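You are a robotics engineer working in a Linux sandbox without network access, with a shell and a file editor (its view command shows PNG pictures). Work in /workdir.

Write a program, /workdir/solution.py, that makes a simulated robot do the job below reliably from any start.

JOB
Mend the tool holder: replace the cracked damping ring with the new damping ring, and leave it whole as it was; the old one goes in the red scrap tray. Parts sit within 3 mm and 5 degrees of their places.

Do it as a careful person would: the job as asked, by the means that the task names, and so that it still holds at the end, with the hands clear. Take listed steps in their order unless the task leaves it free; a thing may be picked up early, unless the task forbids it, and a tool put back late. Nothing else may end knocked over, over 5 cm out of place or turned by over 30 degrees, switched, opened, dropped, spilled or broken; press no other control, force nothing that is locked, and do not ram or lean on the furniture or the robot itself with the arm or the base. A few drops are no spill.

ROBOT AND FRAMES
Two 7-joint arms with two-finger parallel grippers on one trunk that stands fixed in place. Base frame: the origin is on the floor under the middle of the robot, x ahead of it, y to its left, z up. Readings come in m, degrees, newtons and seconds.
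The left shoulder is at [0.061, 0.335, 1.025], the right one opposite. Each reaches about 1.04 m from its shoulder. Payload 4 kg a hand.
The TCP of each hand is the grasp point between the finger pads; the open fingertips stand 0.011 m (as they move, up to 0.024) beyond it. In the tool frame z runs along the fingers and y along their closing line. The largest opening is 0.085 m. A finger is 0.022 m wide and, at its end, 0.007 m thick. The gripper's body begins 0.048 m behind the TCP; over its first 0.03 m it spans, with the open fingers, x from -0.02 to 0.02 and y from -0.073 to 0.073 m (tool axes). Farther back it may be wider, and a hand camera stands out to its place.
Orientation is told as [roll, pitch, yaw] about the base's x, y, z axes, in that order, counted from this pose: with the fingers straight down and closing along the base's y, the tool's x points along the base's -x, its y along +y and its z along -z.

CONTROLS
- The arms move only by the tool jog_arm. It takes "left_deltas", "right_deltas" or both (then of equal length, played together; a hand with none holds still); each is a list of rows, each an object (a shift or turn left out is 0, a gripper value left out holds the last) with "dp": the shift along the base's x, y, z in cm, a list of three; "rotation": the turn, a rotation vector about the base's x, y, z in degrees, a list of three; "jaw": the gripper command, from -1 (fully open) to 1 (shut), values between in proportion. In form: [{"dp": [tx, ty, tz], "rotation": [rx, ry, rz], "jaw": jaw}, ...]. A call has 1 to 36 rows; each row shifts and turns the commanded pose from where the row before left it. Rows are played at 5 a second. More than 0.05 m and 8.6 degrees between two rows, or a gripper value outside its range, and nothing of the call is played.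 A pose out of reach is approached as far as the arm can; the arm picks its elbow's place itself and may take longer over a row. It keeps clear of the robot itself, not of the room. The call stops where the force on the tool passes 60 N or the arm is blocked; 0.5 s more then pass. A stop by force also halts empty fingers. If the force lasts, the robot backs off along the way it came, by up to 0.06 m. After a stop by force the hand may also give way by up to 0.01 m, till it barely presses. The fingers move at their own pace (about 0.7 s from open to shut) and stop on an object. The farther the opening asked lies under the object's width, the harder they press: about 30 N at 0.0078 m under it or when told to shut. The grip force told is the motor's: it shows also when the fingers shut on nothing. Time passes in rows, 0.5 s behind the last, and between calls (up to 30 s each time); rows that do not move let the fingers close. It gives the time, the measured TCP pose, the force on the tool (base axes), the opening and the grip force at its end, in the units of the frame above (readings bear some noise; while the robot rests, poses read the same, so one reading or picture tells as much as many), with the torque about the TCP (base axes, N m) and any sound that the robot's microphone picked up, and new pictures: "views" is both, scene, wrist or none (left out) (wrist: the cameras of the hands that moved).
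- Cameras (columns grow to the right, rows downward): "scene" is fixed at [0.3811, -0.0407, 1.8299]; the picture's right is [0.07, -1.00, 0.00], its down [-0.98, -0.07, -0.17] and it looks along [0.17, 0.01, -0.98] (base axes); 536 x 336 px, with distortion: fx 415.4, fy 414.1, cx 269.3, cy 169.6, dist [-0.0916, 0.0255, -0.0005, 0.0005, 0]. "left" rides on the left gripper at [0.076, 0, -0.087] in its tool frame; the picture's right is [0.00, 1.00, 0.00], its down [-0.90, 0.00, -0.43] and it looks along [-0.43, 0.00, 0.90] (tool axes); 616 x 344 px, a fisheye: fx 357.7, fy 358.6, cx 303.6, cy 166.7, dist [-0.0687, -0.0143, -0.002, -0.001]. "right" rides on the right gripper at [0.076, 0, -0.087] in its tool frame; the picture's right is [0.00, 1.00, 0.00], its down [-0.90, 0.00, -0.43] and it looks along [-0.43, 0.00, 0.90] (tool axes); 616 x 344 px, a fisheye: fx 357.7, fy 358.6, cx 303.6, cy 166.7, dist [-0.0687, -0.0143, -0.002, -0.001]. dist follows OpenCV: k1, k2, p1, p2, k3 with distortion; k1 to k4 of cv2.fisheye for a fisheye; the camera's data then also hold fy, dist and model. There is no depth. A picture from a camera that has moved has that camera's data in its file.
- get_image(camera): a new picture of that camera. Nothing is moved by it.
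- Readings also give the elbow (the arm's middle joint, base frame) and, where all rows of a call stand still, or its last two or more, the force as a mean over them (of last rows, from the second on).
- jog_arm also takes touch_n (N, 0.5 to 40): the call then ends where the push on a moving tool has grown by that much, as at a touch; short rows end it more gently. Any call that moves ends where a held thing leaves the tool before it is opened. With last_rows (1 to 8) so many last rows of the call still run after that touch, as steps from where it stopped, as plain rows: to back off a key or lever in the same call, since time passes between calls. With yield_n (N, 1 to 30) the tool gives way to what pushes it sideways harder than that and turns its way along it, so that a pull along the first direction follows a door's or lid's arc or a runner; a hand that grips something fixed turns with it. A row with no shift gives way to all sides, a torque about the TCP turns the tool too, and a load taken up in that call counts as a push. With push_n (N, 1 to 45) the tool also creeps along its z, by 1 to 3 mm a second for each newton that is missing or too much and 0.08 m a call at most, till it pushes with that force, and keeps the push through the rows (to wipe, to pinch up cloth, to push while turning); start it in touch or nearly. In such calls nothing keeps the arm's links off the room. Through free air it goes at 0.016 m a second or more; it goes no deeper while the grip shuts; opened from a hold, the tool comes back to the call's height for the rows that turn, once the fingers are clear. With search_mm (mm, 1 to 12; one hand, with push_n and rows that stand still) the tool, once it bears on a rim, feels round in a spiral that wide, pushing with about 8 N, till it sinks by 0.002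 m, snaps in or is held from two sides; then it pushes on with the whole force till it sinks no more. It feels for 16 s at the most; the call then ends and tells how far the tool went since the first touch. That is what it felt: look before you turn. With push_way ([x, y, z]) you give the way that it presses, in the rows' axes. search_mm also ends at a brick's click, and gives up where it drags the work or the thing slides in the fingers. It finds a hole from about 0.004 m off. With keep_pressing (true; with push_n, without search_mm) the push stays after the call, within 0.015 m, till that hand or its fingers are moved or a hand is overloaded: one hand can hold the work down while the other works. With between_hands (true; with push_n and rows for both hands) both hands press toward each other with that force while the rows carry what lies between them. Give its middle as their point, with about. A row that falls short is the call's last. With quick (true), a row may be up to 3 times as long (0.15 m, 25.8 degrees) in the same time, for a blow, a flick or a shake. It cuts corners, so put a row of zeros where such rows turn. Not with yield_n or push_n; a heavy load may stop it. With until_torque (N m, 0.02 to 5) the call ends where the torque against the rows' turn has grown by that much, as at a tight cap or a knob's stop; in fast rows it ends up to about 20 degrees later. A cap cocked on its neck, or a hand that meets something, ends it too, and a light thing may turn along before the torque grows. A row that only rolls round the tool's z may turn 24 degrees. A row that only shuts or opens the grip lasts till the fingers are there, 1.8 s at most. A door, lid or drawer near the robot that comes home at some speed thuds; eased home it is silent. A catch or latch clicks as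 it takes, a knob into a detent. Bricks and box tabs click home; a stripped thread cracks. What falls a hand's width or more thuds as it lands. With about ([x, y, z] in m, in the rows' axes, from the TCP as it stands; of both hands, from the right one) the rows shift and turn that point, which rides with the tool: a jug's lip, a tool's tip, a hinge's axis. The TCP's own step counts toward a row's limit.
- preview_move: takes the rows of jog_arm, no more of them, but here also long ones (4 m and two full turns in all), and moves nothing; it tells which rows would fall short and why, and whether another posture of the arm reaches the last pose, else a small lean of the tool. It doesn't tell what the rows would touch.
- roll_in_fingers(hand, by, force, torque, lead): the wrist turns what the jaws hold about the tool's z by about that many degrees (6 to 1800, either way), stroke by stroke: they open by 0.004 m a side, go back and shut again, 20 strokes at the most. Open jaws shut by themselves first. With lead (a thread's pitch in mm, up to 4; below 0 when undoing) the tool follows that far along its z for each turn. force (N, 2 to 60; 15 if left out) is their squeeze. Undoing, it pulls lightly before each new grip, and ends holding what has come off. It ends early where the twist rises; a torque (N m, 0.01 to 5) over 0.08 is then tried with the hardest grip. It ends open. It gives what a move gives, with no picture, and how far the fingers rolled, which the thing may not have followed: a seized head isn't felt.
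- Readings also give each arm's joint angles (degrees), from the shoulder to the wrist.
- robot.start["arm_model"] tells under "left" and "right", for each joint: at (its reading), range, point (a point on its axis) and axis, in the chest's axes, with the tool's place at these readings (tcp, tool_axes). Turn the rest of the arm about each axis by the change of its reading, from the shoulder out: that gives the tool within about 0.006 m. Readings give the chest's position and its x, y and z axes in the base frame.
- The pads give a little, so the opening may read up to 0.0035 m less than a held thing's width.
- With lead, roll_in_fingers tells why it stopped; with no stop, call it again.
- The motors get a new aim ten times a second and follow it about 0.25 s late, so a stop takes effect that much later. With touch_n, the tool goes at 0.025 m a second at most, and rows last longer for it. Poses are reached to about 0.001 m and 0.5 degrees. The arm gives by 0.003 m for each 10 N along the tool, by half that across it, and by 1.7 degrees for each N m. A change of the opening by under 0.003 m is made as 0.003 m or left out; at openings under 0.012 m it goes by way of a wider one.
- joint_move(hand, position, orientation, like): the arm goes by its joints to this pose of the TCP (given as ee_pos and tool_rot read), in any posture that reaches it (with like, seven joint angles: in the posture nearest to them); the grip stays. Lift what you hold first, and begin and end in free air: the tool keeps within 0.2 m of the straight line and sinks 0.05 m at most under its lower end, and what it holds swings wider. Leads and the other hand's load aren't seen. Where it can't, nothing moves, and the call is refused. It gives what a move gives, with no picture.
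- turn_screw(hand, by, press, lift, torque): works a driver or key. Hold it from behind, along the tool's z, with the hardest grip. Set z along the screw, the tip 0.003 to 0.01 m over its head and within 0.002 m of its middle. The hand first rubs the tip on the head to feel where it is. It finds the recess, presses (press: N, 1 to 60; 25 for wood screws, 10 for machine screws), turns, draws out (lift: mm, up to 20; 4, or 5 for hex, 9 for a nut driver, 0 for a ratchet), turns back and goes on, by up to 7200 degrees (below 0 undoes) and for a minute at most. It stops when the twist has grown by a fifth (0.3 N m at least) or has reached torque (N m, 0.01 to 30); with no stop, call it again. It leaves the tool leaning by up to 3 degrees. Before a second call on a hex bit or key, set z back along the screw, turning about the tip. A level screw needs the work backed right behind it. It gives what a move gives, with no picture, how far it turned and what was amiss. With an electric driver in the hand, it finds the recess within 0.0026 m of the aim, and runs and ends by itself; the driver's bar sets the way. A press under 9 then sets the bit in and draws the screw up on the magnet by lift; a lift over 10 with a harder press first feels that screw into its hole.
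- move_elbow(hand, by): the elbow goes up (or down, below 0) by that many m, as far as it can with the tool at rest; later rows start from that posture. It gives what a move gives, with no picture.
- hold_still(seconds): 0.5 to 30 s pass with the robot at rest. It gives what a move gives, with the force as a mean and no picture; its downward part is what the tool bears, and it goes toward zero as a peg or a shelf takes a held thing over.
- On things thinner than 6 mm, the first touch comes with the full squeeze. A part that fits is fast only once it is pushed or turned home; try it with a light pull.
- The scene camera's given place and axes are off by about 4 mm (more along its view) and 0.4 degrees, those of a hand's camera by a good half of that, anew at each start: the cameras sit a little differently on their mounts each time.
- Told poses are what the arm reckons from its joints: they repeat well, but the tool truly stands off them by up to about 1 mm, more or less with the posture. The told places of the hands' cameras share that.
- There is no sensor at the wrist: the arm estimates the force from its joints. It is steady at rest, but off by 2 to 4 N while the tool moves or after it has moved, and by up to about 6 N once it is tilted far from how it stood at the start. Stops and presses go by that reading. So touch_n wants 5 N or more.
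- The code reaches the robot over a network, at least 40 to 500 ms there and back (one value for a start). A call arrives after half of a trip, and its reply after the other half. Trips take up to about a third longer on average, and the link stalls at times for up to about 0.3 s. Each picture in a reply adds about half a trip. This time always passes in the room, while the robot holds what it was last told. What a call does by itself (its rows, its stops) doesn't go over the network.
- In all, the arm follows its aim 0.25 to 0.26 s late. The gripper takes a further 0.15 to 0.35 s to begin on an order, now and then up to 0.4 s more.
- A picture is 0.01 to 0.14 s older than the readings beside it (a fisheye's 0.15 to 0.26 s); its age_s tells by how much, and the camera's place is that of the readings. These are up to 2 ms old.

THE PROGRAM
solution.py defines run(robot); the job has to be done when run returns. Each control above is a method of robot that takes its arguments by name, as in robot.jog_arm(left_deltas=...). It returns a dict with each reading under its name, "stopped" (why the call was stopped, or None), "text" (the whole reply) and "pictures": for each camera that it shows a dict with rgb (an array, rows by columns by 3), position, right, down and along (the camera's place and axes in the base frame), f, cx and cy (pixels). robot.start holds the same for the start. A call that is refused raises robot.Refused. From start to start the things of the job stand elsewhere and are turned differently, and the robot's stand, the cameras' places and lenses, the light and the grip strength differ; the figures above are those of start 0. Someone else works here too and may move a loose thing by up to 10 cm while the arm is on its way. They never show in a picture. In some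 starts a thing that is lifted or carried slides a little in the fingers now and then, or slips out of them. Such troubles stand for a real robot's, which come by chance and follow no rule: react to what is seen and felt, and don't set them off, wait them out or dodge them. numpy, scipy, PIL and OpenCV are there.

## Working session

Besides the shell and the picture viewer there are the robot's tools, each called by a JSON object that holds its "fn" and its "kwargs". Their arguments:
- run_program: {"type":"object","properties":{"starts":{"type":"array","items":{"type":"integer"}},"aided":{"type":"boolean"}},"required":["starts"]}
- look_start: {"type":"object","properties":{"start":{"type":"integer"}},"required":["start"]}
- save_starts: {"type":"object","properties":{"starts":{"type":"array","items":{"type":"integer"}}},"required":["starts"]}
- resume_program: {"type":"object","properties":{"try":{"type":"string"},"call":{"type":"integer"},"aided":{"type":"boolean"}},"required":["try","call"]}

Start 0 reads:
clock: 0.0
left_ee_pos: [0.4439, 0.1193, 1.1291]
left_tool_rot: [0.0, 0.0, 0.0]
left_ft_force: [0.0, 0.0, 0.0]
left_torque: [0.0, 0.0, 0.0]
left_gripper_width: 0.0852
left_gripper_force: 0.0
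left_joint angles: [13.0, 18.8, -23.6, 70.2, 7.4, 92.5, 144.9]
left_elbow: [0.191, 0.3059, 1.4239]
right_ee_pos: [0.3382, -0.1646, 1.2162]
right_tool_rot: [0.0, 0.0, 0.0]
right_ft_force: [0.0, 0.0, 0.0]
right_torque: [0.0, 0.0, 0.0]
right_gripper_width: 0.0852
right_gripper_force: 0.0
right_joint angles: [31.8, 2.7, 1.4, 72.4, -0.1, 104.9, 149.6]
right_elbow: [0.08, -0.324, 1.4448]
chest position: [0.0, 0.0, 1.0247]
chest axes: [[1.0, -0.0002, 0.0], [0.0002, 1.0, 0.0], [0.0, 0.0, 1.0]]
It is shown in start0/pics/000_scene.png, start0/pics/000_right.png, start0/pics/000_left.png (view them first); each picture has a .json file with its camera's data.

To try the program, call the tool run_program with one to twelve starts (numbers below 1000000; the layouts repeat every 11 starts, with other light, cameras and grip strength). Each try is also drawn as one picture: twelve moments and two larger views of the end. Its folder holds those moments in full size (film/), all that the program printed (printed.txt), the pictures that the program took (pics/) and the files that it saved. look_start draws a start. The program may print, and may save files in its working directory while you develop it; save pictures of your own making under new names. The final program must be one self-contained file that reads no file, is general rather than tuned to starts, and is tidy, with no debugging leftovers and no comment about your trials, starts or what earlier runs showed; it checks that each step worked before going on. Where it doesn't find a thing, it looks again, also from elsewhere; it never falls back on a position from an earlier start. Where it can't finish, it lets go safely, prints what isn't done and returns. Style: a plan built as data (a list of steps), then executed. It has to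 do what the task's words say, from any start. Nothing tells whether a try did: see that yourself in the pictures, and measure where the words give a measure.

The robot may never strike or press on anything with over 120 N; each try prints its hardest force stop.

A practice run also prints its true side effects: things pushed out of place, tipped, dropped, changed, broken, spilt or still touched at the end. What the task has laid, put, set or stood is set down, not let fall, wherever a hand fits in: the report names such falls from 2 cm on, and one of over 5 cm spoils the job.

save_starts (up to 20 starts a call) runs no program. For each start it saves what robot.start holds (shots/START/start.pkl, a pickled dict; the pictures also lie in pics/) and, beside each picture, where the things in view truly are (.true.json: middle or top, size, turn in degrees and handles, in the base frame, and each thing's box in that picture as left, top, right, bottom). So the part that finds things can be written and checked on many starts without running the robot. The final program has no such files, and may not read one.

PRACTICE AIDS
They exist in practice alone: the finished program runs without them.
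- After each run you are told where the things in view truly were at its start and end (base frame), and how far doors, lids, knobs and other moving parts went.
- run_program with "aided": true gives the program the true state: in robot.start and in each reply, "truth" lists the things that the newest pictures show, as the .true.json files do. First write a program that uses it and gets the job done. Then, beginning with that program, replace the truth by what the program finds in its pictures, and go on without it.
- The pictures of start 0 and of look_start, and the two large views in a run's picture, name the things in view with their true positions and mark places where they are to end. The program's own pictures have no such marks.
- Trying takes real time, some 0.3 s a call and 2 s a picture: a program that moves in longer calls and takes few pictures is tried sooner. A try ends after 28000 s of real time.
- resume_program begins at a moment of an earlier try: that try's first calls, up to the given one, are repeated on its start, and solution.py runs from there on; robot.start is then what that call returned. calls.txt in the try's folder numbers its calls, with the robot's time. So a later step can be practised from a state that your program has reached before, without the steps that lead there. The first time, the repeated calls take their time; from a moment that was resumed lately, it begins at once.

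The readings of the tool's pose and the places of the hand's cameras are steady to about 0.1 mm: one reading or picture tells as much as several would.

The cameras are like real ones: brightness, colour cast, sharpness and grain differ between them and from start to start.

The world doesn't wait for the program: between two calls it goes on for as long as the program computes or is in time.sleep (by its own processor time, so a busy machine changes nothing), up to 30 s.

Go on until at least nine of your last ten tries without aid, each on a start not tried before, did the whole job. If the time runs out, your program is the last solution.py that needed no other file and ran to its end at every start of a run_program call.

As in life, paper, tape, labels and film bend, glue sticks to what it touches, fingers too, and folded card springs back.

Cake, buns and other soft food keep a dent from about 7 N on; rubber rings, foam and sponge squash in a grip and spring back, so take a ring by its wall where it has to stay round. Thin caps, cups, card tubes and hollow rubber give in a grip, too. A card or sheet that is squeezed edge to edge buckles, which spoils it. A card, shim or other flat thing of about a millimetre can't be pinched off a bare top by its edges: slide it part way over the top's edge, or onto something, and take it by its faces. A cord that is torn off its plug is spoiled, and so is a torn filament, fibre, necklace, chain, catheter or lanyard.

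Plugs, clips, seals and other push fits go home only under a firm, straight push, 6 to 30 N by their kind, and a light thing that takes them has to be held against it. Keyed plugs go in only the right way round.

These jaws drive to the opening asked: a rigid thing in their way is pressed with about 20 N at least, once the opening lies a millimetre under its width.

```bash
cd /workdir; ls -laR . | head -50; cat start0/pics/*.json; nproc; free -g; python3 -c "import cv2, scipy, numpy; print(cv2.__version__, scipy.__version__, numpy.__version__)"
```

```text
.:
total 16
drwxr-xr-x  4 agent agent 4096 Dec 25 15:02 .
drwxr-xr-x 22 root  root  4096 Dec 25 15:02 ..
drwxr-xr-x  2 agent agent 4096 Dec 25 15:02 pics
drwxr-xr-x  3 agent agent 4096 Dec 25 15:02 start0

./pics:
total 8
drwxr-xr-x 2 agent agent 4096 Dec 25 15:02 .
drwxr-xr-x 4 agent agent 4096 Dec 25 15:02 ..

./start0:
total 12
drwxr-xr-x 3 agent agent 4096 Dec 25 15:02 .
drwxr-xr-x 4 agent agent 4096 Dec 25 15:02 ..
drwxr-xr-x 2 agent agent 4096 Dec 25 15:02 pics

./start0/pics:
total 916
drwxr-xr-x 2 agent agent   4096 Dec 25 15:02 .
drwxr-xr-x 3 agent agent   4096 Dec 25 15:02 ..
-rw-r--r-- 1 agent agent    270 Jan  1  1970 000_left.json
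-rw-r--r-- 1 agent agent 274630 Jan  1  1970 000_left.png
-rw-r--r-- 1 agent agent    272 Jan  1  1970 000_right.json
-rw-r--r-- 1 agent agent 312224 Jan  1  1970 000_right.png
-rw-r--r-- 1 agent agent    276 Jan  1  1970 000_scene.json
-rw-r--r-- 1 agent agent 322702 Jan  1  1970 000_scene.png
{"position": [0.3685, 0.1207, 1.216], "right": [0.001, 1.0, -0.001], "down": [0.9021, -0.0005, 0.4317], "along": [0.4317, -0.0014, -0.9021], "f": 357.7, "cx": 303.6, "cy": 166.7, "fy": 358.6, "dist": [-0.0687, -0.0143, -0.002, -0.001], "model": "fisheye", "age_s": 0.19}{"position": [0.2637, -0.1648, 1.3037], "right": [0.0002, 1.0, -0.0005], "down": [0.9021, -0.0, 0.4314], "along": [0.4314, -0.0006, -0.9021], "f": 357.7, "cx": 303.6, "cy": 166.7, "fy": 358.6, "dist": [-0.0687, -0.0143, -0.002, -0.001], "model": "fisheye", "age_s": 0.247}{"position": [0.3811, -0.0407, 1.8299], "right": [0.0732, -0.9973, 0.0], "down": [-0.9823, -0.0721, -0.1727], "along": [0.1723, 0.0126, -0.985], "f": 415.4, "cx": 269.3, "cy": 169.6, "fy": 414.1, "dist": [-0.0916, 0.0255, -0.0005, 0.0005, 0], "model": "radial", "age_s": 0.07}2
               total        used        free      shared  buff/cache   available
Mem:               3           0           3           0           0           3
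Swap:              0           0           0
4.12.0 1.16.1 2.3.5
```

View /workdir/start0/pics/000_scene.png

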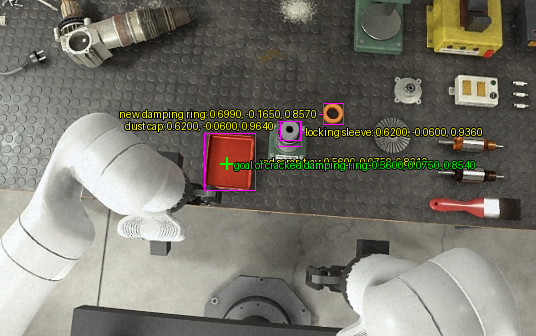

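View /workdir/start0/pics/000_right.png

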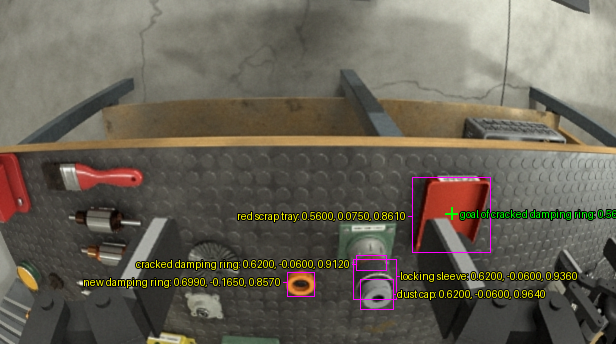

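View /workdir/start0/pics/000_left.png

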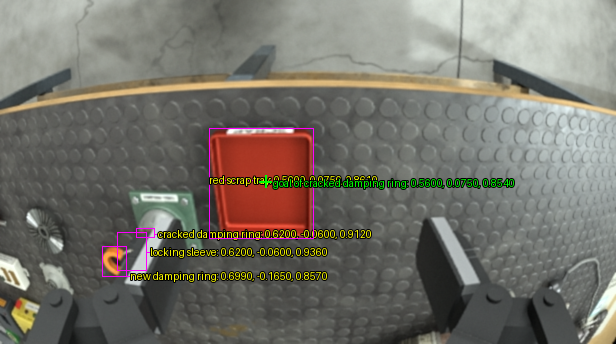

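{"fn": "save_starts", "kwargs": {"starts": [0,1,2,3,4,5,6,7,8,9,10]}}

```text
shots/0: start.pkl, pics/000_scene.true.json, pics/000_right.true.json, pics/000_left.true.json
shots/1: start.pkl, pics/000_scene.true.json, pics/000_right.true.json, pics/000_left.true.json
shots/2: start.pkl, pics/000_scene.true.json, pics/000_right.true.json, pics/000_left.true.json
shots/3: start.pkl, pics/000_scene.true.json, pics/000_right.true.json, pics/000_left.true.json
shots/4: start.pkl, pics/000_scene.true.json, pics/000_right.true.json, pics/000_left.true.json
shots/5: start.pkl, pics/000_scene.true.json, pics/000_right.true.json, pics/000_left.true.json
shots/6: start.pkl, pics/000_scene.true.json, pics/000_right.true.json, pics/000_left.true.json
shots/7: start.pkl, pics/000_scene.true.json, pics/000_right.true.json, pics/000_left.true.json
shots/8: start.pkl, pics/000_scene.true.json, pics/000_right.true.json, pics/000_left.true.json
shots/9: start.pkl, pics/000_scene.true.json, pics/000_right.true.json, pics/000_left.true.json
shots/10: start.pkl, pics/000_scene.true.json, pics/000_right.true.json, pics/000_left.true.json
```

```bash
cd /workdir; ls -R shots/0; cat shots/0/pics/000_scene.true.json; echo; cat shots/0/pics/000_right.true.json; echo; python3 -c "
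import pickle
d=pickle.load(open('shots/0/start.pkl','rb'))
for k,v in d.items():
    if k=='pictures':
        for c,p in v.items(): print(c,{a:(b if a!='rgb' else b.shape) for a,b in p.items()})
    else: print(k,repr(v))
"
```

```text
shots/0:
pics
start.pkl

shots/0/pics:
000_left.json
000_left.png
000_left.true.json
000_right.json
000_right.png
000_right.true.json
000_scene.json
000_scene.png
000_scene.true.json
{"time_s": 0.0, "things": [{"name": "new damping ring", "centre": [0.699, -0.165, 0.857], "size": [0.048, 0.048, 0.013], "yaw": 135.0, "tilt": 0, "foot_top_z": [0.85, 0.863], "box": [323, 103, 343, 124]}, {"name": "locking sleeve", "centre": [0.62, -0.06, 0.936], "size": [0.052, 0.052, 0.035], "yaw": -90.0, "tilt": 0, "foot_top_z": [0.918, 0.953], "box": [277, 121, 301, 146]}, {"name": "dust cap", "centre": [0.62, -0.06, 0.964], "size": [0.042, 0.042, 0.02], "yaw": -90.0, "tilt": 0, "foot_top_z": [0.954, 0.974], "box": [280, 121, 300, 140]}, {"name": "cracked damping ring", "centre": [0.62, -0.06, 0.912], "size": [0.048, 0.048, 0.013], "yaw": -90.0, "tilt": 0, "foot_top_z": [0.905, 0.918]}, {"name": "scrap tray", "top": [0.56, 0.075, 0.854], "size": [0.104, 0.124], "yaw": -90.0}, {"name": "red scrap tray", "centre": [0.56, 0.075, 0.861], "size": [0.11, 0.13, 0.022], "yaw": -90.0, "tilt": 0, "foot_top_z": [0.85, 0.872], "box": [204, 133, 255, 190]}]}
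{"time_s": 0.0, "things": [{"name": "new damping ring", "centre": [0.699, -0.165, 0.857], "size": [0.048, 0.048, 0.013], "yaw": 135.0, "tilt": 0, "foot_top_z": [0.85, 0.863], "box": [287, 272, 314, 296]}, {"name": "locking sleeve", "centre": [0.62, -0.06, 0.936], "size": [0.052, 0.052, 0.035], "yaw": -90.0, "tilt": 0, "foot_top_z": [0.918, 0.953], "box": [353, 259, 396, 299]}, {"name": "dust cap", "centre": [0.62, -0.06, 0.964], "size": [0.042, 0.042, 0.02], "yaw": -90.0, "tilt": 0, "foot_top_z": [0.954, 0.974], "box": [360, 279, 393, 309]}, {"name": "cracked damping ring", "centre": [0.62, -0.06, 0.912], "size": [0.048, 0.048, 0.013], "yaw": -90.0, "tilt": 0, "foot_top_z": [0.905, 0.918], "box": [356, 255, 386, 270]}, {"name": "scrap tray", "top": [0.56, 0.075, 0.854], "size": [0.104, 0.124], "yaw": -90.0}, {"name": "red scrap tray", "centre": [0.56, 0.075, 0.861], "size": [0.11, 0.13, 0.022], "yaw": -90.0, "tilt": 0, "foot_top_z": [0.85, 0.872], "box": [412, 177, 490, 252]}]}
stopped None
text 'clock: 0.0\nleft_ee_pos: [0.4439, 0.1193, 1.1291]\nleft_tool_rot: [0.0, 0.0, 0.0]\nleft_ft_force: [0.0, 0.0, 0.0]\nleft_torque: [0.0, 0.0, 0.0]\nleft_gripper_width: 0.0852\nleft_gripper_force: 0.0\nleft_joint angles: [13.0, 18.8, -23.6, 70.2, 7.4, 92.5, 144.9]\nleft_elbow: [0.191, 0.3059, 1.4239]\nright_ee_pos: [0.3382, -0.1646, 1.2162]\nright_tool_rot: [0.0, 0.0, 0.0]\nright_ft_force: [0.0, 0.0, 0.0]\nright_torque: [0.0, 0.0, 0.0]\nright_gripper_width: 0.0852\nright_gripper_force: 0.0\nright_joint angles: [31.8, 2.7, 1.4, 72.4, -0.1, 104.9, 149.6]\nright_elbow: [0.08, -0.324, 1.4448]\nchest position: [0.0, 0.0, 1.0247]\nchest axes: [[1.0, -0.0002, 0.0], [0.0002, 1.0, 0.0], [0.0, 0.0, 1.0]]'
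clock 0.0
left_ee_pos [0.4439, 0.1193, 1.1291]
left_tool_rot [0.0, 0.0, 0.0]
left_ft_force [0.0, 0.0, 0.0]
left_torque [0.0, 0.0, 0.0]
left_gripper_width 0.0852
left_gripper_force 0.0
left_joint angles [13.0, 18.8, -23.6, 70.2, 7.4, 92.5, 144.9]
left_elbow [0.191, 0.3059, 1.4239]
right_ee_pos [0.3382, -0.1646, 1.2162]
right_tool_rot [0.0, 0.0, 0.0]
right_ft_force [0.0, 0.0, 0.0]
right_torque [0.0, 0.0, 0.0]
right_gripper_width 0.0852
right_gripper_force 0.0
right_joint angles [31.8, 2.7, 1.4, 72.4, -0.1, 104.9, 149.6]
right_elbow [0.08, -0.324, 1.4448]
chest position [0.0, 0.0, 1.0247]
chest axes [[1.0, -0.0002, 0.0], [0.0002, 1.0, 0.0], [0.0, 0.0, 1.0]]
scene {'position': array([ 0.3811, -0.0407,  1.8299]), 'right': array([ 0.0732, -0.9973,  0.    ]), 'down': array([-0.9823, -0.0721, -0.1727]), 'along': array([ 0.1723,  0.0126, -0.985 ]), 'f': 415.4, 'cx': 269.3, 'cy': 169.6, 'fy': 414.1, 'dist': array([-0.0916,  0.0255, -0.0005,  0.0005,  0.    ]), 'model': 'radial', 'age_s': 0.07, 'rgb': (336, 536, 3)}
right {'position': array([ 0.2637, -0.1648,  1.3037]), 'right': array([ 2.e-04,  1.e+00, -5.e-04]), 'down': array([ 0.9021, -0.    ,  0.4314]), 'along': array([ 4.314e-01, -6.000e-04, -9.021e-01]), 'f': 357.7, 'cx': 303.6, 'cy': 166.7, 'fy': 358.6, 'dist': array([-0.0687, -0.0143, -0.002 , -0.001 ]), 'model': 'fisheye', 'age_s': 0.247, 'rgb': (344, 616, 3)}
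left {'position': array([0.3685, 0.1207, 1.216 ]), 'right': array([ 0.001,  1.   , -0.001]), 'down': array([ 9.021e-01, -5.000e-04,  4.317e-01]), 'along': array([ 0.4317, -0.0014, -0.9021]), 'f': 357.7, 'cx': 303.6, 'cy': 166.7, 'fy': 358.6, 'dist': array([-0.0687, -0.0143, -0.002 , -0.001 ]), 'model': 'fisheye', 'age_s': 0.19, 'rgb': (344, 616, 3)}
arm_model {'left': {'at': [12.98, 18.79, -23.64, 70.15, 7.42, 92.52, 144.87], 'range': [[-175.0, 175.0], [-126.0, 126.0], [-175.0, 175.0], [2.0, 145.0], [-175.0, 175.0], [-117.0, 117.0], [-175.0, 175.0]], 'point': [[0.06, 0.33, -0.1284], [0.0612, 0.3352, 0.0], [0.1287, 0.3262, 0.1992], [0.191, 0.3059, 0.3992], [0.3576, 0.1808, 0.4091], [0.444, 0.1197, 0.4138], [0.4439, 0.1196, 0.2463]], 'axis': [[0.0, 0.0, -1.0], [0.2246, 0.9745, 0.0], [0.3139, -0.0724, 0.9467], [0.5756, 0.8074, -0.1292], [0.8168, -0.5753, 0.0439], [0.5758, 0.8176, -0.0002], [-0.0001, -0.0002, -1.0]], 'slides': [False, False, False, False, False, False, False], 'tcp': [0.4439, 0.1195, 0.1043], 'tool_axes': [[-1.0, 0.0005, 0.0001], [0.0005, 1.0, -0.0002], [-0.0001, -0.0002, -1.0]]}, 'right': {'at': [31.78, 2.68, 1.4, 72.44, -0.08, 104.88, 149.61], 'range': [[-175.0, 175.0], [-126.0, 126.0], [-175.0, 175.0], [2.0, 145.0], [-175.0, 175.0], [-117.0, 117.0], [-175.0, 175.0]], 'point': [[0.06, -0.33, -0.1284], [0.0628, -0.3346, 0.0], [0.0746, -0.3348, 0.2101], [0.0797, -0.3241, 0.4203], [0.2502, -0.2167, 0.4738], [0.3384, -0.1647, 0.501], [0.3383, -0.1645, 0.3336]], 'axis': [[0.0, 0.0, 1.0], [-0.5266, 0.8501, 0.0], [-0.0398, -0.0246, -0.9989], [-0.5057, 0.8627, -0.0011], [-0.8336, -0.489, -0.2568], [-0.5061, 0.8625, 0.0003], [0.0001, -0.0003, 1.0]], 'slides': [False, False, False, False, False, False, False], 'tcp': [0.3383, -0.1645, 0.1915], 'tool_axes': [[-1.0, -0.0002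, 0.0001], [-0.0002, 1.0, 0.0003], [-0.0001, 0.0003, -1.0]]}}
```

```bash
cd /workdir; python3 -c "
import json,pickle
for s in range(11):
    d=pickle.load(open(f'shots/{s}/start.pkl','rb'))
    print(s, d['left_ee_pos'], d['right_ee_pos'], d['chest position'], d['pictures']['scene']['position'])
    seen=set()
    for c in ['scene','right','left']:
        t=json.load(open(f'shots/{s}/pics/000_{c}.true.json'))
        for x in (t if isinstance(t,list) else t.get('things',t)):
            n=x['name'] if isinstance(x,dict) else x
            if n in seen: continue
            seen.add(n)
            print('   ',x)
"
```

```text
0 [0.4439, 0.1193, 1.1291] [0.3382, -0.1646, 1.2162] [0.0, 0.0, 1.0247] [ 0.3811 -0.0407  1.8299]
    {'name': 'new damping ring', 'centre': [0.699, -0.165, 0.857], 'size': [0.048, 0.048, 0.013], 'yaw': 135.0, 'tilt': 0, 'foot_top_z': [0.85, 0.863], 'box': [323, 103, 343, 124]}
    {'name': 'locking sleeve', 'centre': [0.62, -0.06, 0.936], 'size': [0.052, 0.052, 0.035], 'yaw': -90.0, 'tilt': 0, 'foot_top_z': [0.918, 0.953], 'box': [277, 121, 301, 146]}
    {'name': 'dust cap', 'centre': [0.62, -0.06, 0.964], 'size': [0.042, 0.042, 0.02], 'yaw': -90.0, 'tilt': 0, 'foot_top_z': [0.954, 0.974], 'box': [280, 121, 300, 140]}
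    {'name': 'cracked damping ring', 'centre': [0.62, -0.06, 0.912], 'size': [0.048, 0.048, 0.013], 'yaw': -90.0, 'tilt': 0, 'foot_top_z': [0.905, 0.918]}
    {'name': 'scrap tray', 'top': [0.56, 0.075, 0.854], 'size': [0.104, 0.124], 'yaw': -90.0}
    {'name': 'red scrap tray', 'centre': [0.56, 0.075, 0.861], 'size': [0.11, 0.13, 0.022], 'yaw': -90.0, 'tilt': 0, 'foot_top_z': [0.85, 0.872], 'box': [204, 133, 255, 190]}
1 [0.3966, 0.2327, 1.1293] [0.3445, -0.1502, 1.1646] [0.0, -0.0, 1.0248] [0.4535 0.1782 1.797 ]
    {'name': 'new damping ring', 'centre': [0.607, 0.001, 0.857], 'size': [0.048, 0.048, 0.013], 'yaw': -71.0, 'tilt': 0, 'foot_top_z': [0.85, 0.863], 'box': [170, 212, 193, 234]}
    {'name': 'locking sleeve', 'centre': [0.52, -0.01, 0.936], 'size': [0.052, 0.052, 0.035], 'yaw': -90.0, 'tilt': 0, 'foot_top_z': [0.918, 0.953], 'box': [199, 187, 226, 214]}
    {'name': 'dust cap', 'centre': [0.52, -0.01, 0.964], 'size': [0.042, 0.042, 0.02], 'yaw': -90.0, 'tilt': 0, 'foot_top_z': [0.954, 0.974], 'box': [200, 188, 222, 209]}
    {'name': 'cracked damping ring', 'centre': [0.52, -0.01, 0.912], 'size': [0.048, 0.048, 0.013], 'yaw': -90.0, 'tilt': 0, 'foot_top_z': [0.905, 0.918]}
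    {'name': 'scrap tray', 'top': [0.46, 0.125, 0.854], 'size': [0.104, 0.124], 'yaw': -90.0}
    {'name': 'red scrap tray', 'centre': [0.46, 0.125, 0.861], 'size': [0.11, 0.13, 0.022], 'yaw': -90.0, 'tilt': 0, 'foot_top_z': [0.85, 0.872], 'box': [224, 224, 295, 288]}
    {'name': 'face gear', 'centre': [0.555, -0.26, 0.857], 'size': [0.086, 0.086, 0.014], 'yaw': -90.0, 'tilt': 0, 'foot_top_z': [0.85, 0.864], 'box': [157, 96, 194, 132]}
    {'name': 'scorched armature', 'centre': [0.47, -0.45, 0.871], 'size': [0.16, 0.042, 0.042], 'yaw': -90.0, 'tilt': 0, 'foot_top_z': [0.85, 0.892], 'box': [179, 10, 200, 65]}
2 [0.3711, -0.0622, 1.1622] [0.3796, -0.4991, 1.1687] [-0.0001, 0.0, 1.0249] [ 0.6132 -0.3614  1.7696]
    {'name': 'new damping ring', 'centre': [0.545, -0.438, 0.857], 'size': [0.048, 0.048, 0.013], 'yaw': -149.0, 'tilt': 0, 'foot_top_z': [0.85, 0.863], 'box': [215, 272, 238, 296]}
    {'name': 'locking sleeve', 'centre': [0.431, -0.445, 0.936], 'size': [0.052, 0.052, 0.035], 'yaw': -135.0, 'tilt': 0, 'foot_top_z': [0.918, 0.953], 'box': [190, 213, 218, 243]}
    {'name': 'dust cap', 'centre': [0.431, -0.445, 0.964], 'size': [0.042, 0.042, 0.02], 'yaw': -135.0, 'tilt': 0, 'foot_top_z': [0.954, 0.974], 'box': [191, 214, 213, 237]}
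    {'name': 'cracked damping ring', 'centre': [0.431, -0.445, 0.912], 'size': [0.048, 0.048, 0.013], 'yaw': -135.0, 'tilt': 0, 'foot_top_z': [0.905, 0.918]}
    {'name': 'scrap tray', 'top': [0.484, -0.307, 0.854], 'size': [0.104, 0.124], 'yaw': -135.0}
    {'name': 'face gear', 'centre': [0.279, -0.647, 0.857], 'size': [0.086, 0.086, 0.014], 'yaw': -135.0, 'tilt': 0, 'foot_top_z': [0.85, 0.864], 'box': [88, 188, 128, 216]}
    {'name': 'press ram', 'centre': [0.509, -0.82, 1.042], 'moves': 'slides', 'axis': [0.0, 0.0, -1.0], 'now': 0.0, 'shut_open': [0.0, 0.032], 'box': [19, 311, 39, 330]}
    {'name': 'red scrap tray', 'centre': [0.484, -0.307, 0.861], 'size': [0.11, 0.13, 0.022], 'yaw': -135.0, 'tilt': 0, 'foot_top_z': [0.85, 0.872], 'box': [241, 202, 312, 277]}
    {'name': 'ball bearing started in its seat', 'centre': [0.336, -0.76, 0.872], 'moves': 'slides', 'axis': [0.0, 0.0, -1.0], 'now': 0.0, 'shut_open': [0.0, 0.006], 'box': [55, 227, 68, 239]}
    {'name': 'motor end shield', 'centre': [0.336, -0.76, 0.86], 'size': [0.066, 0.067, 0.02], 'yaw': -135.0, 'tilt': 0, 'foot_top_z': [0.85, 0.87], 'box': [46, 215, 85, 254]}
    {'name': 'press lever', 'centre': [0.522, -0.903, 1.176], 'handles': [[0.543, -0.925, 1.263]], 'moves': 'turns', 'axis': [-0.71, -0.71, 0.0], 'pivot': [0.503, -0.862, 1.055], 'now': -0.0, 'shut_open': [0.0, 140.0]}
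3 [0.4084, 0.3588, 1.1291] [0.3705, -0.0634, 1.1291] [0.0, -0.0001, 1.0246] [0.4529 0.1816 1.788 ]
    {'name': 'new damping ring', 'centre': [0.562, 0.015, 0.857], 'size': [0.048, 0.048, 0.013], 'yaw': 50.0, 'tilt': 0, 'foot_top_z': [0.85, 0.863], 'box': [211, 121, 232, 143]}
    {'name': 'locking sleeve', 'centre': [0.62, 0.14, 0.936], 'size': [0.052, 0.052, 0.035], 'yaw': -90.0, 'tilt': 0, 'foot_top_z': [0.918, 0.953], 'box': [175, 173, 204, 199]}
    {'name': 'dust cap', 'centre': [0.62, 0.14, 0.964], 'size': [0.042, 0.042, 0.02], 'yaw': -90.0, 'tilt': 0, 'foot_top_z': [0.954, 0.974], 'box': [176, 175, 199, 196]}
    {'name': 'scrap tray', 'top': [0.56, 0.275, 0.854], 'size': [0.104, 0.124], 'yaw': -90.0}
    {'name': 'red scrap tray', 'centre': [0.56, 0.275, 0.861], 'size': [0.11, 0.13, 0.022], 'yaw': -90.0, 'tilt': 0, 'foot_top_z': [0.85, 0.872], 'box': [194, 222, 255, 274]}
    {'name': 'face gear', 'centre': [0.655, -0.11, 0.857], 'size': [0.086, 0.086, 0.014], 'yaw': -90.0, 'tilt': 0, 'foot_top_z': [0.85, 0.864], 'box': [160, 60, 200, 99]}
    {'name': 'grease brush', 'centre': [0.495, -0.32, 0.858], 'size': [0.22, 0.051, 0.017], 'yaw': -90.0, 'tilt': 0, 'foot_top_z': [0.85, 0.867], 'handles': [[0.495, -0.256, 0.858]], 'box': [238, -7, 257, 39]}
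    {'name': 'scorched armature', 'centre': [0.57, -0.3, 0.871], 'size': [0.16, 0.042, 0.042], 'yaw': -90.0, 'tilt': 0, 'foot_top_z': [0.85, 0.892], 'box': [206, -7, 225, 32]}
    {'name': 'new armature', 'centre': [0.645, -0.3, 0.871], 'size': [0.16, 0.042, 0.042], 'yaw': -90.0, 'tilt': 0, 'foot_top_z': [0.85, 0.892], 'box': [174, -6, 193, 33]}
4 [0.439, 0.1358, 1.129] [0.3405, -0.1595, 1.1799] [-0.0, -0.0001, 1.0249] [ 0.5785 -0.2669  1.7331]
    {'name': 'new damping ring', 'centre': [0.492, -0.173, 0.857], 'size': [0.048, 0.048, 0.013], 'yaw': -20.0, 'tilt': 0, 'foot_top_z': [0.85, 0.863], 'box': [248, 259, 271, 283]}
    {'name': 'locking sleeve', 'centre': [0.57, -0.06, 0.936], 'size': [0.052, 0.052, 0.035], 'yaw': -90.0, 'tilt': 0, 'foot_top_z': [0.918, 0.953], 'box': [311, 225, 340, 255]}
    {'name': 'dust cap', 'centre': [0.57, -0.06, 0.964], 'size': [0.042, 0.042, 0.02], 'yaw': -90.0, 'tilt': 0, 'foot_top_z': [0.954, 0.974], 'box': [315, 225, 338, 249]}
    {'name': 'cracked damping ring', 'centre': [0.57, -0.06, 0.912], 'size': [0.048, 0.048, 0.013], 'yaw': -90.0, 'tilt': 0, 'foot_top_z': [0.905, 0.918]}
    {'name': 'scrap tray', 'top': [0.51, 0.075, 0.854], 'size': [0.104, 0.124], 'yaw': -90.0}
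    {'name': 'red scrap tray', 'centre': [0.51, 0.075, 0.861], 'size': [0.11, 0.13, 0.022], 'yaw': -90.0, 'tilt': 0, 'foot_top_z': [0.85, 0.872], 'box': [293, 150, 367, 219]}
    {'name': 'face gear', 'centre': [0.605, -0.31, 0.857], 'size': [0.086, 0.086, 0.014], 'yaw': -90.0, 'tilt': 0, 'foot_top_z': [0.85, 0.864], 'box': [250, 338, 283, 346]}
5 [0.4505, 0.0955, 1.1285] [0.3861, -0.2504, 1.129] [0.0, 0.0, 1.0249] [ 0.6393 -0.1673  1.7778]
    {'name': 'new damping ring', 'centre': [0.555, -0.215, 0.857], 'size': [0.048, 0.048, 0.013], 'yaw': -128.0, 'tilt': 0, 'foot_top_z': [0.85, 0.863], 'box': [222, 253, 244, 276]}
    {'name': 'locking sleeve', 'centre': [0.62, -0.06, 0.936], 'size': [0.052, 0.052, 0.035], 'yaw': -90.0, 'tilt': 0, 'foot_top_z': [0.918, 0.953], 'box': [300, 237, 328, 265]}
    {'name': 'dust cap', 'centre': [0.62, -0.06, 0.964], 'size': [0.042, 0.042, 0.02], 'yaw': -90.0, 'tilt': 0, 'foot_top_z': [0.954, 0.974], 'box': [304, 238, 326, 261]}
    {'name': 'scrap tray', 'top': [0.56, 0.075, 0.854], 'size': [0.104, 0.124], 'yaw': -90.0}
    {'name': 'red scrap tray', 'centre': [0.56, 0.075, 0.861], 'size': [0.11, 0.13, 0.022], 'yaw': -90.0, 'tilt': 0, 'foot_top_z': [0.85, 0.872], 'box': [312, 163, 384, 236]}
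    {'name': 'face gear', 'centre': [0.655, -0.31, 0.857], 'size': [0.086, 0.086, 0.014], 'yaw': -90.0, 'tilt': 0, 'foot_top_z': [0.85, 0.864], 'box': [195, 307, 239, 346]}
    {'name': 'grease brush', 'centre': [0.495, -0.52, 0.858], 'size': [0.22, 0.051, 0.017], 'yaw': -90.0, 'tilt': 0, 'foot_top_z': [0.85, 0.867], 'handles': [[0.495, -0.456, 0.858]], 'box': [43, 280, 144, 344]}
    {'name': 'scorched armature', 'centre': [0.57, -0.5, 0.871], 'size': [0.16, 0.042, 0.042], 'yaw': -90.0, 'tilt': 0, 'foot_top_z': [0.85, 0.892], 'box': [97, 317, 152, 345]}
    {'name': 'new armature', 'centre': [0.645, -0.5, 0.871], 'size': [0.16, 0.042, 0.042], 'yaw': -90.0, 'tilt': 0, 'foot_top_z': [0.85, 0.892]}
6 [0.3977, 0.2304, 1.1692] [0.3708, -0.0644, 1.1493] [0.0001, -0.0, 1.0248] [0.5277 0.0814 1.7939]
    {'name': 'new damping ring', 'centre': [0.658, 0.04, 0.857], 'size': [0.048, 0.048, 0.013], 'yaw': 140.0, 'tilt': 0, 'foot_top_z': [0.85, 0.863], 'box': [319, 181, 342, 202]}
    {'name': 'locking sleeve', 'centre': [0.67, 0.14, 0.936], 'size': [0.052, 0.052, 0.035], 'yaw': -90.0, 'tilt': 0, 'foot_top_z': [0.918, 0.953], 'box': [312, 131, 339, 158]}
    {'name': 'dust cap', 'centre': [0.67, 0.14, 0.964], 'size': [0.042, 0.042, 0.02], 'yaw': -90.0, 'tilt': 0, 'foot_top_z': [0.954, 0.974], 'box': [317, 133, 338, 154]}
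    {'name': 'cracked damping ring', 'centre': [0.67, 0.14, 0.912], 'size': [0.048, 0.048, 0.013], 'yaw': -90.0, 'tilt': 0, 'foot_top_z': [0.905, 0.918]}
    {'name': 'scrap tray', 'top': [0.61, 0.275, 0.854], 'size': [0.104, 0.124], 'yaw': -90.0}
    {'name': 'red scrap tray', 'centre': [0.61, 0.275, 0.861], 'size': [0.11, 0.13, 0.022], 'yaw': -90.0, 'tilt': 0, 'foot_top_z': [0.85, 0.872], 'box': [243, 69, 311, 133]}
    {'name': 'grease brush', 'centre': [0.545, -0.32, 0.858], 'size': [0.22, 0.051, 0.017], 'yaw': -90.0, 'tilt': 0, 'foot_top_z': [0.85, 0.867], 'handles': [[0.545, -0.256, 0.858]], 'box': [314, 311, 336, 346]}
    {'name': 'scorched armature', 'centre': [0.62, -0.3, 0.871], 'size': [0.16, 0.042, 0.042], 'yaw': -90.0, 'tilt': 0, 'foot_top_z': [0.85, 0.892], 'box': [352, 307, 377, 345]}
    {'name': 'face gear', 'centre': [0.705, -0.11, 0.857], 'size': [0.086, 0.086, 0.014], 'yaw': -90.0, 'tilt': 0, 'foot_top_z': [0.85, 0.864], 'box': [352, 228, 393, 268]}
7 [0.3086, 0.2149, 1.219] [0.4358, -0.1464, 1.1293] [-0.0001, -0.0001, 1.0249] [0.695  0.0355 1.7768]
    {'name': 'new damping ring', 'centre': [0.589, -0.018, 0.857], 'size': [0.048, 0.048, 0.013], 'yaw': 131.0, 'tilt': 0, 'foot_top_z': [0.85, 0.863], 'box': [231, 249, 253, 272]}
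    {'name': 'locking sleeve', 'centre': [0.62, 0.09, 0.936], 'size': [0.052, 0.052, 0.035], 'yaw': -90.0, 'tilt': 0, 'foot_top_z': [0.918, 0.953], 'box': [280, 255, 308, 283]}
    {'name': 'dust cap', 'centre': [0.62, 0.09, 0.964], 'size': [0.042, 0.042, 0.02], 'yaw': -90.0, 'tilt': 0, 'foot_top_z': [0.954, 0.974], 'box': [284, 256, 305, 278]}
    {'name': 'cracked damping ring', 'centre': [0.62, 0.09, 0.912], 'size': [0.048, 0.048, 0.013], 'yaw': -90.0, 'tilt': 0, 'foot_top_z': [0.905, 0.918]}
    {'name': 'scrap tray', 'top': [0.56, 0.225, 0.854], 'size': [0.104, 0.124], 'yaw': -90.0}
    {'name': 'face gear', 'centre': [0.655, -0.16, 0.857], 'size': [0.086, 0.086, 0.014], 'yaw': -90.0, 'tilt': 0, 'foot_top_z': [0.85, 0.864], 'box': [158, 274, 200, 317]}
    {'name': 'scorched armature', 'centre': [0.57, -0.35, 0.871], 'size': [0.16, 0.042, 0.042], 'yaw': -90.0, 'tilt': 0, 'foot_top_z': [0.85, 0.892], 'box': [58, 250, 130, 271]}
    {'name': 'grease brush', 'centre': [0.495, -0.37, 0.858], 'size': [0.22, 0.051, 0.017], 'yaw': -90.0, 'tilt': 0, 'foot_top_z': [0.85, 0.867], 'handles': [[0.495, -0.306, 0.858]], 'box': [42, 218, 139, 244]}
    {'name': 'new armature', 'centre': [0.645, -0.35, 0.871], 'size': [0.16, 0.042, 0.042], 'yaw': -90.0, 'tilt': 0, 'foot_top_z': [0.85, 0.892], 'box': [55, 283, 129, 307]}
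    {'name': 'ball bearing started in its seat', 'centre': [0.775, -0.2, 0.872], 'moves': 'slides', 'axis': [0.0, 0.0, -1.0], 'now': 0.0, 'shut_open': [0.0, 0.006]}
    {'name': 'motor end shield', 'centre': [0.775, -0.2, 0.86], 'size': [0.066, 0.067, 0.02], 'yaw': -90.0, 'tilt': 0, 'foot_top_z': [0.85, 0.87], 'box': [146, 336, 177, 345]}
    {'name': 'red scrap tray', 'centre': [0.56, 0.225, 0.861], 'size': [0.11, 0.13, 0.022], 'yaw': -90.0, 'tilt': 0, 'foot_top_z': [0.85, 0.872], 'box': [322, 210, 378, 271]}
8 [0.3728, -0.0498, 1.1972] [0.3521, -0.414, 1.1882] [0.0, -0.0, 1.0249] [ 0.6492 -0.2373  1.785 ]
    {'name': 'new damping ring', 'centre': [0.434, -0.528, 0.857], 'size': [0.048, 0.048, 0.013], 'yaw': -119.0, 'tilt': 0, 'foot_top_z': [0.85, 0.863], 'box': [158, 170, 180, 191]}
    {'name': 'locking sleeve', 'centre': [0.537, -0.481, 0.936], 'size': [0.052, 0.052, 0.035], 'yaw': -135.0, 'tilt': 0, 'foot_top_z': [0.918, 0.953], 'box': [153, 206, 183, 235]}
    {'name': 'dust cap', 'centre': [0.537, -0.481, 0.964], 'size': [0.042, 0.042, 0.02], 'yaw': -135.0, 'tilt': 0, 'foot_top_z': [0.954, 0.974], 'box': [153, 207, 177, 230]}
    {'name': 'cracked damping ring', 'centre': [0.537, -0.481, 0.912], 'size': [0.048, 0.048, 0.013], 'yaw': -135.0, 'tilt': 0, 'foot_top_z': [0.905, 0.918]}
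    {'name': 'scrap tray', 'top': [0.59, -0.343, 0.854], 'size': [0.104, 0.124], 'yaw': -135.0}
    {'name': 'red scrap tray', 'centre': [0.59, -0.343, 0.861], 'size': [0.11, 0.13, 0.022], 'yaw': -135.0, 'tilt': 0, 'foot_top_z': [0.85, 0.872], 'box': [191, 228, 266, 301]}
    {'name': 'face gear', 'centre': [0.385, -0.682, 0.857], 'size': [0.086, 0.086, 0.014], 'yaw': -135.0, 'tilt': 0, 'foot_top_z': [0.85, 0.864], 'box': [96, 130, 133, 166]}
9 [0.4298, 0.3327, 1.1505] [0.445, -0.1152, 1.1287] [-0.0001, 0.0, 1.0249] [0.6478 0.0608 1.7746]
    {'name': 'new damping ring', 'centre': [0.611, -0.006, 0.857], 'size': [0.048, 0.048, 0.013], 'yaw': -88.0, 'tilt': 0, 'foot_top_z': [0.85, 0.863], 'box': [223, 249, 245, 272]}
    {'name': 'locking sleeve', 'centre': [0.62, 0.09, 0.936], 'size': [0.052, 0.052, 0.035], 'yaw': -90.0, 'tilt': 0, 'foot_top_z': [0.918, 0.953], 'box': [265, 239, 293, 267]}
    {'name': 'dust cap', 'centre': [0.62, 0.09, 0.964], 'size': [0.042, 0.042, 0.02], 'yaw': -90.0, 'tilt': 0, 'foot_top_z': [0.954, 0.974], 'box': [268, 242, 291, 264]}
    {'name': 'cracked damping ring', 'centre': [0.62, 0.09, 0.912], 'size': [0.048, 0.048, 0.013], 'yaw': -90.0, 'tilt': 0, 'foot_top_z': [0.905, 0.918]}
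    {'name': 'scrap tray', 'top': [0.56, 0.225, 0.854], 'size': [0.104, 0.124], 'yaw': -90.0}
    {'name': 'red scrap tray', 'centre': [0.56, 0.225, 0.861], 'size': [0.11, 0.13, 0.022], 'yaw': -90.0, 'tilt': 0, 'foot_top_z': [0.85, 0.872], 'box': [302, 181, 365, 249]}
    {'name': 'face gear', 'centre': [0.655, -0.16, 0.857], 'size': [0.086, 0.086, 0.014], 'yaw': -90.0, 'tilt': 0, 'foot_top_z': [0.85, 0.864], 'box': [146, 274, 188, 317]}
    {'name': 'scorched armature', 'centre': [0.57, -0.35, 0.871], 'size': [0.16, 0.042, 0.042], 'yaw': -90.0, 'tilt': 0, 'foot_top_z': [0.85, 0.892], 'box': [37, 260, 111, 286]}
    {'name': 'grease brush', 'centre': [0.495, -0.37, 0.858], 'size': [0.22, 0.051, 0.017], 'yaw': -90.0, 'tilt': 0, 'foot_top_z': [0.85, 0.867], 'handles': [[0.495, -0.306, 0.858]], 'box': [15, 225, 115, 265]}
    {'name': 'new armature', 'centre': [0.645, -0.35, 0.871], 'size': [0.16, 0.042, 0.042], 'yaw': -90.0, 'tilt': 0, 'foot_top_z': [0.85, 0.892], 'box': [40, 295, 116, 323]}
    {'name': 'ball bearing started in its seat', 'centre': [0.775, -0.2, 0.872], 'moves': 'slides', 'axis': [0.0, 0.0, -1.0], 'now': 0.0, 'shut_open': [0.0, 0.006]}
    {'name': 'motor end shield', 'centre': [0.775, -0.2, 0.86], 'size': [0.066, 0.067, 0.02], 'yaw': -90.0, 'tilt': 0, 'foot_top_z': [0.85, 0.87], 'box': [142, 337, 173, 345]}
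10 [0.3338, 0.173, 1.2149] [0.3643, -0.0928, 1.2169] [-0.0001, -0.0001, 1.0247] [0.6238 0.2422 1.7421]
    {'name': 'new damping ring', 'centre': [0.485, -0.112, 0.857], 'size': [0.048, 0.048, 0.013], 'yaw': -103.0, 'tilt': 0, 'foot_top_z': [0.85, 0.863], 'box': [203, 167, 223, 187]}
    {'name': 'locking sleeve', 'centre': [0.62, 0.04, 0.936], 'size': [0.052, 0.052, 0.035], 'yaw': -90.0, 'tilt': 0, 'foot_top_z': [0.918, 0.953], 'box': [189, 239, 217, 267]}
    {'name': 'dust cap', 'centre': [0.62, 0.04, 0.964], 'size': [0.042, 0.042, 0.02], 'yaw': -90.0, 'tilt': 0, 'foot_top_z': [0.954, 0.974], 'box': [190, 240, 212, 262]}
    {'name': 'cracked damping ring', 'centre': [0.62, 0.04, 0.912], 'size': [0.048, 0.048, 0.013], 'yaw': -90.0, 'tilt': 0, 'foot_top_z': [0.905, 0.918]}
    {'name': 'scrap tray', 'top': [0.56, 0.175, 0.854], 'size': [0.104, 0.124], 'yaw': -90.0}
    {'name': 'red scrap tray', 'centre': [0.56, 0.175, 0.861], 'size': [0.11, 0.13, 0.022], 'yaw': -90.0, 'tilt': 0, 'foot_top_z': [0.85, 0.872], 'box': [230, 250, 306, 326]}
```

```bash
cd /workdir; mkdir -p tmp; python3 -c "
import cv2, numpy as np
ims=[cv2.imread(f'shots/{s}/pics/000_scene.png') for s in range(11)]
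ims.append(np.zeros_like(ims[0]))
m=np.vstack([np.hstack(ims[i*3:i*3+3]) for i in range(4)])
cv2.imwrite('tmp/scenes.png',m)
ims=[cv2.imread(f'shots/{s}/pics/000_right.png') for s in range(11)]
ims.append(np.zeros_like(ims[0]))
m=np.vstack([np.hstack(ims[i*3:i*3+3]) for i in range(4)])
cv2.imwrite('tmp/rights.png',m)
"
```

```text
(no output)
```

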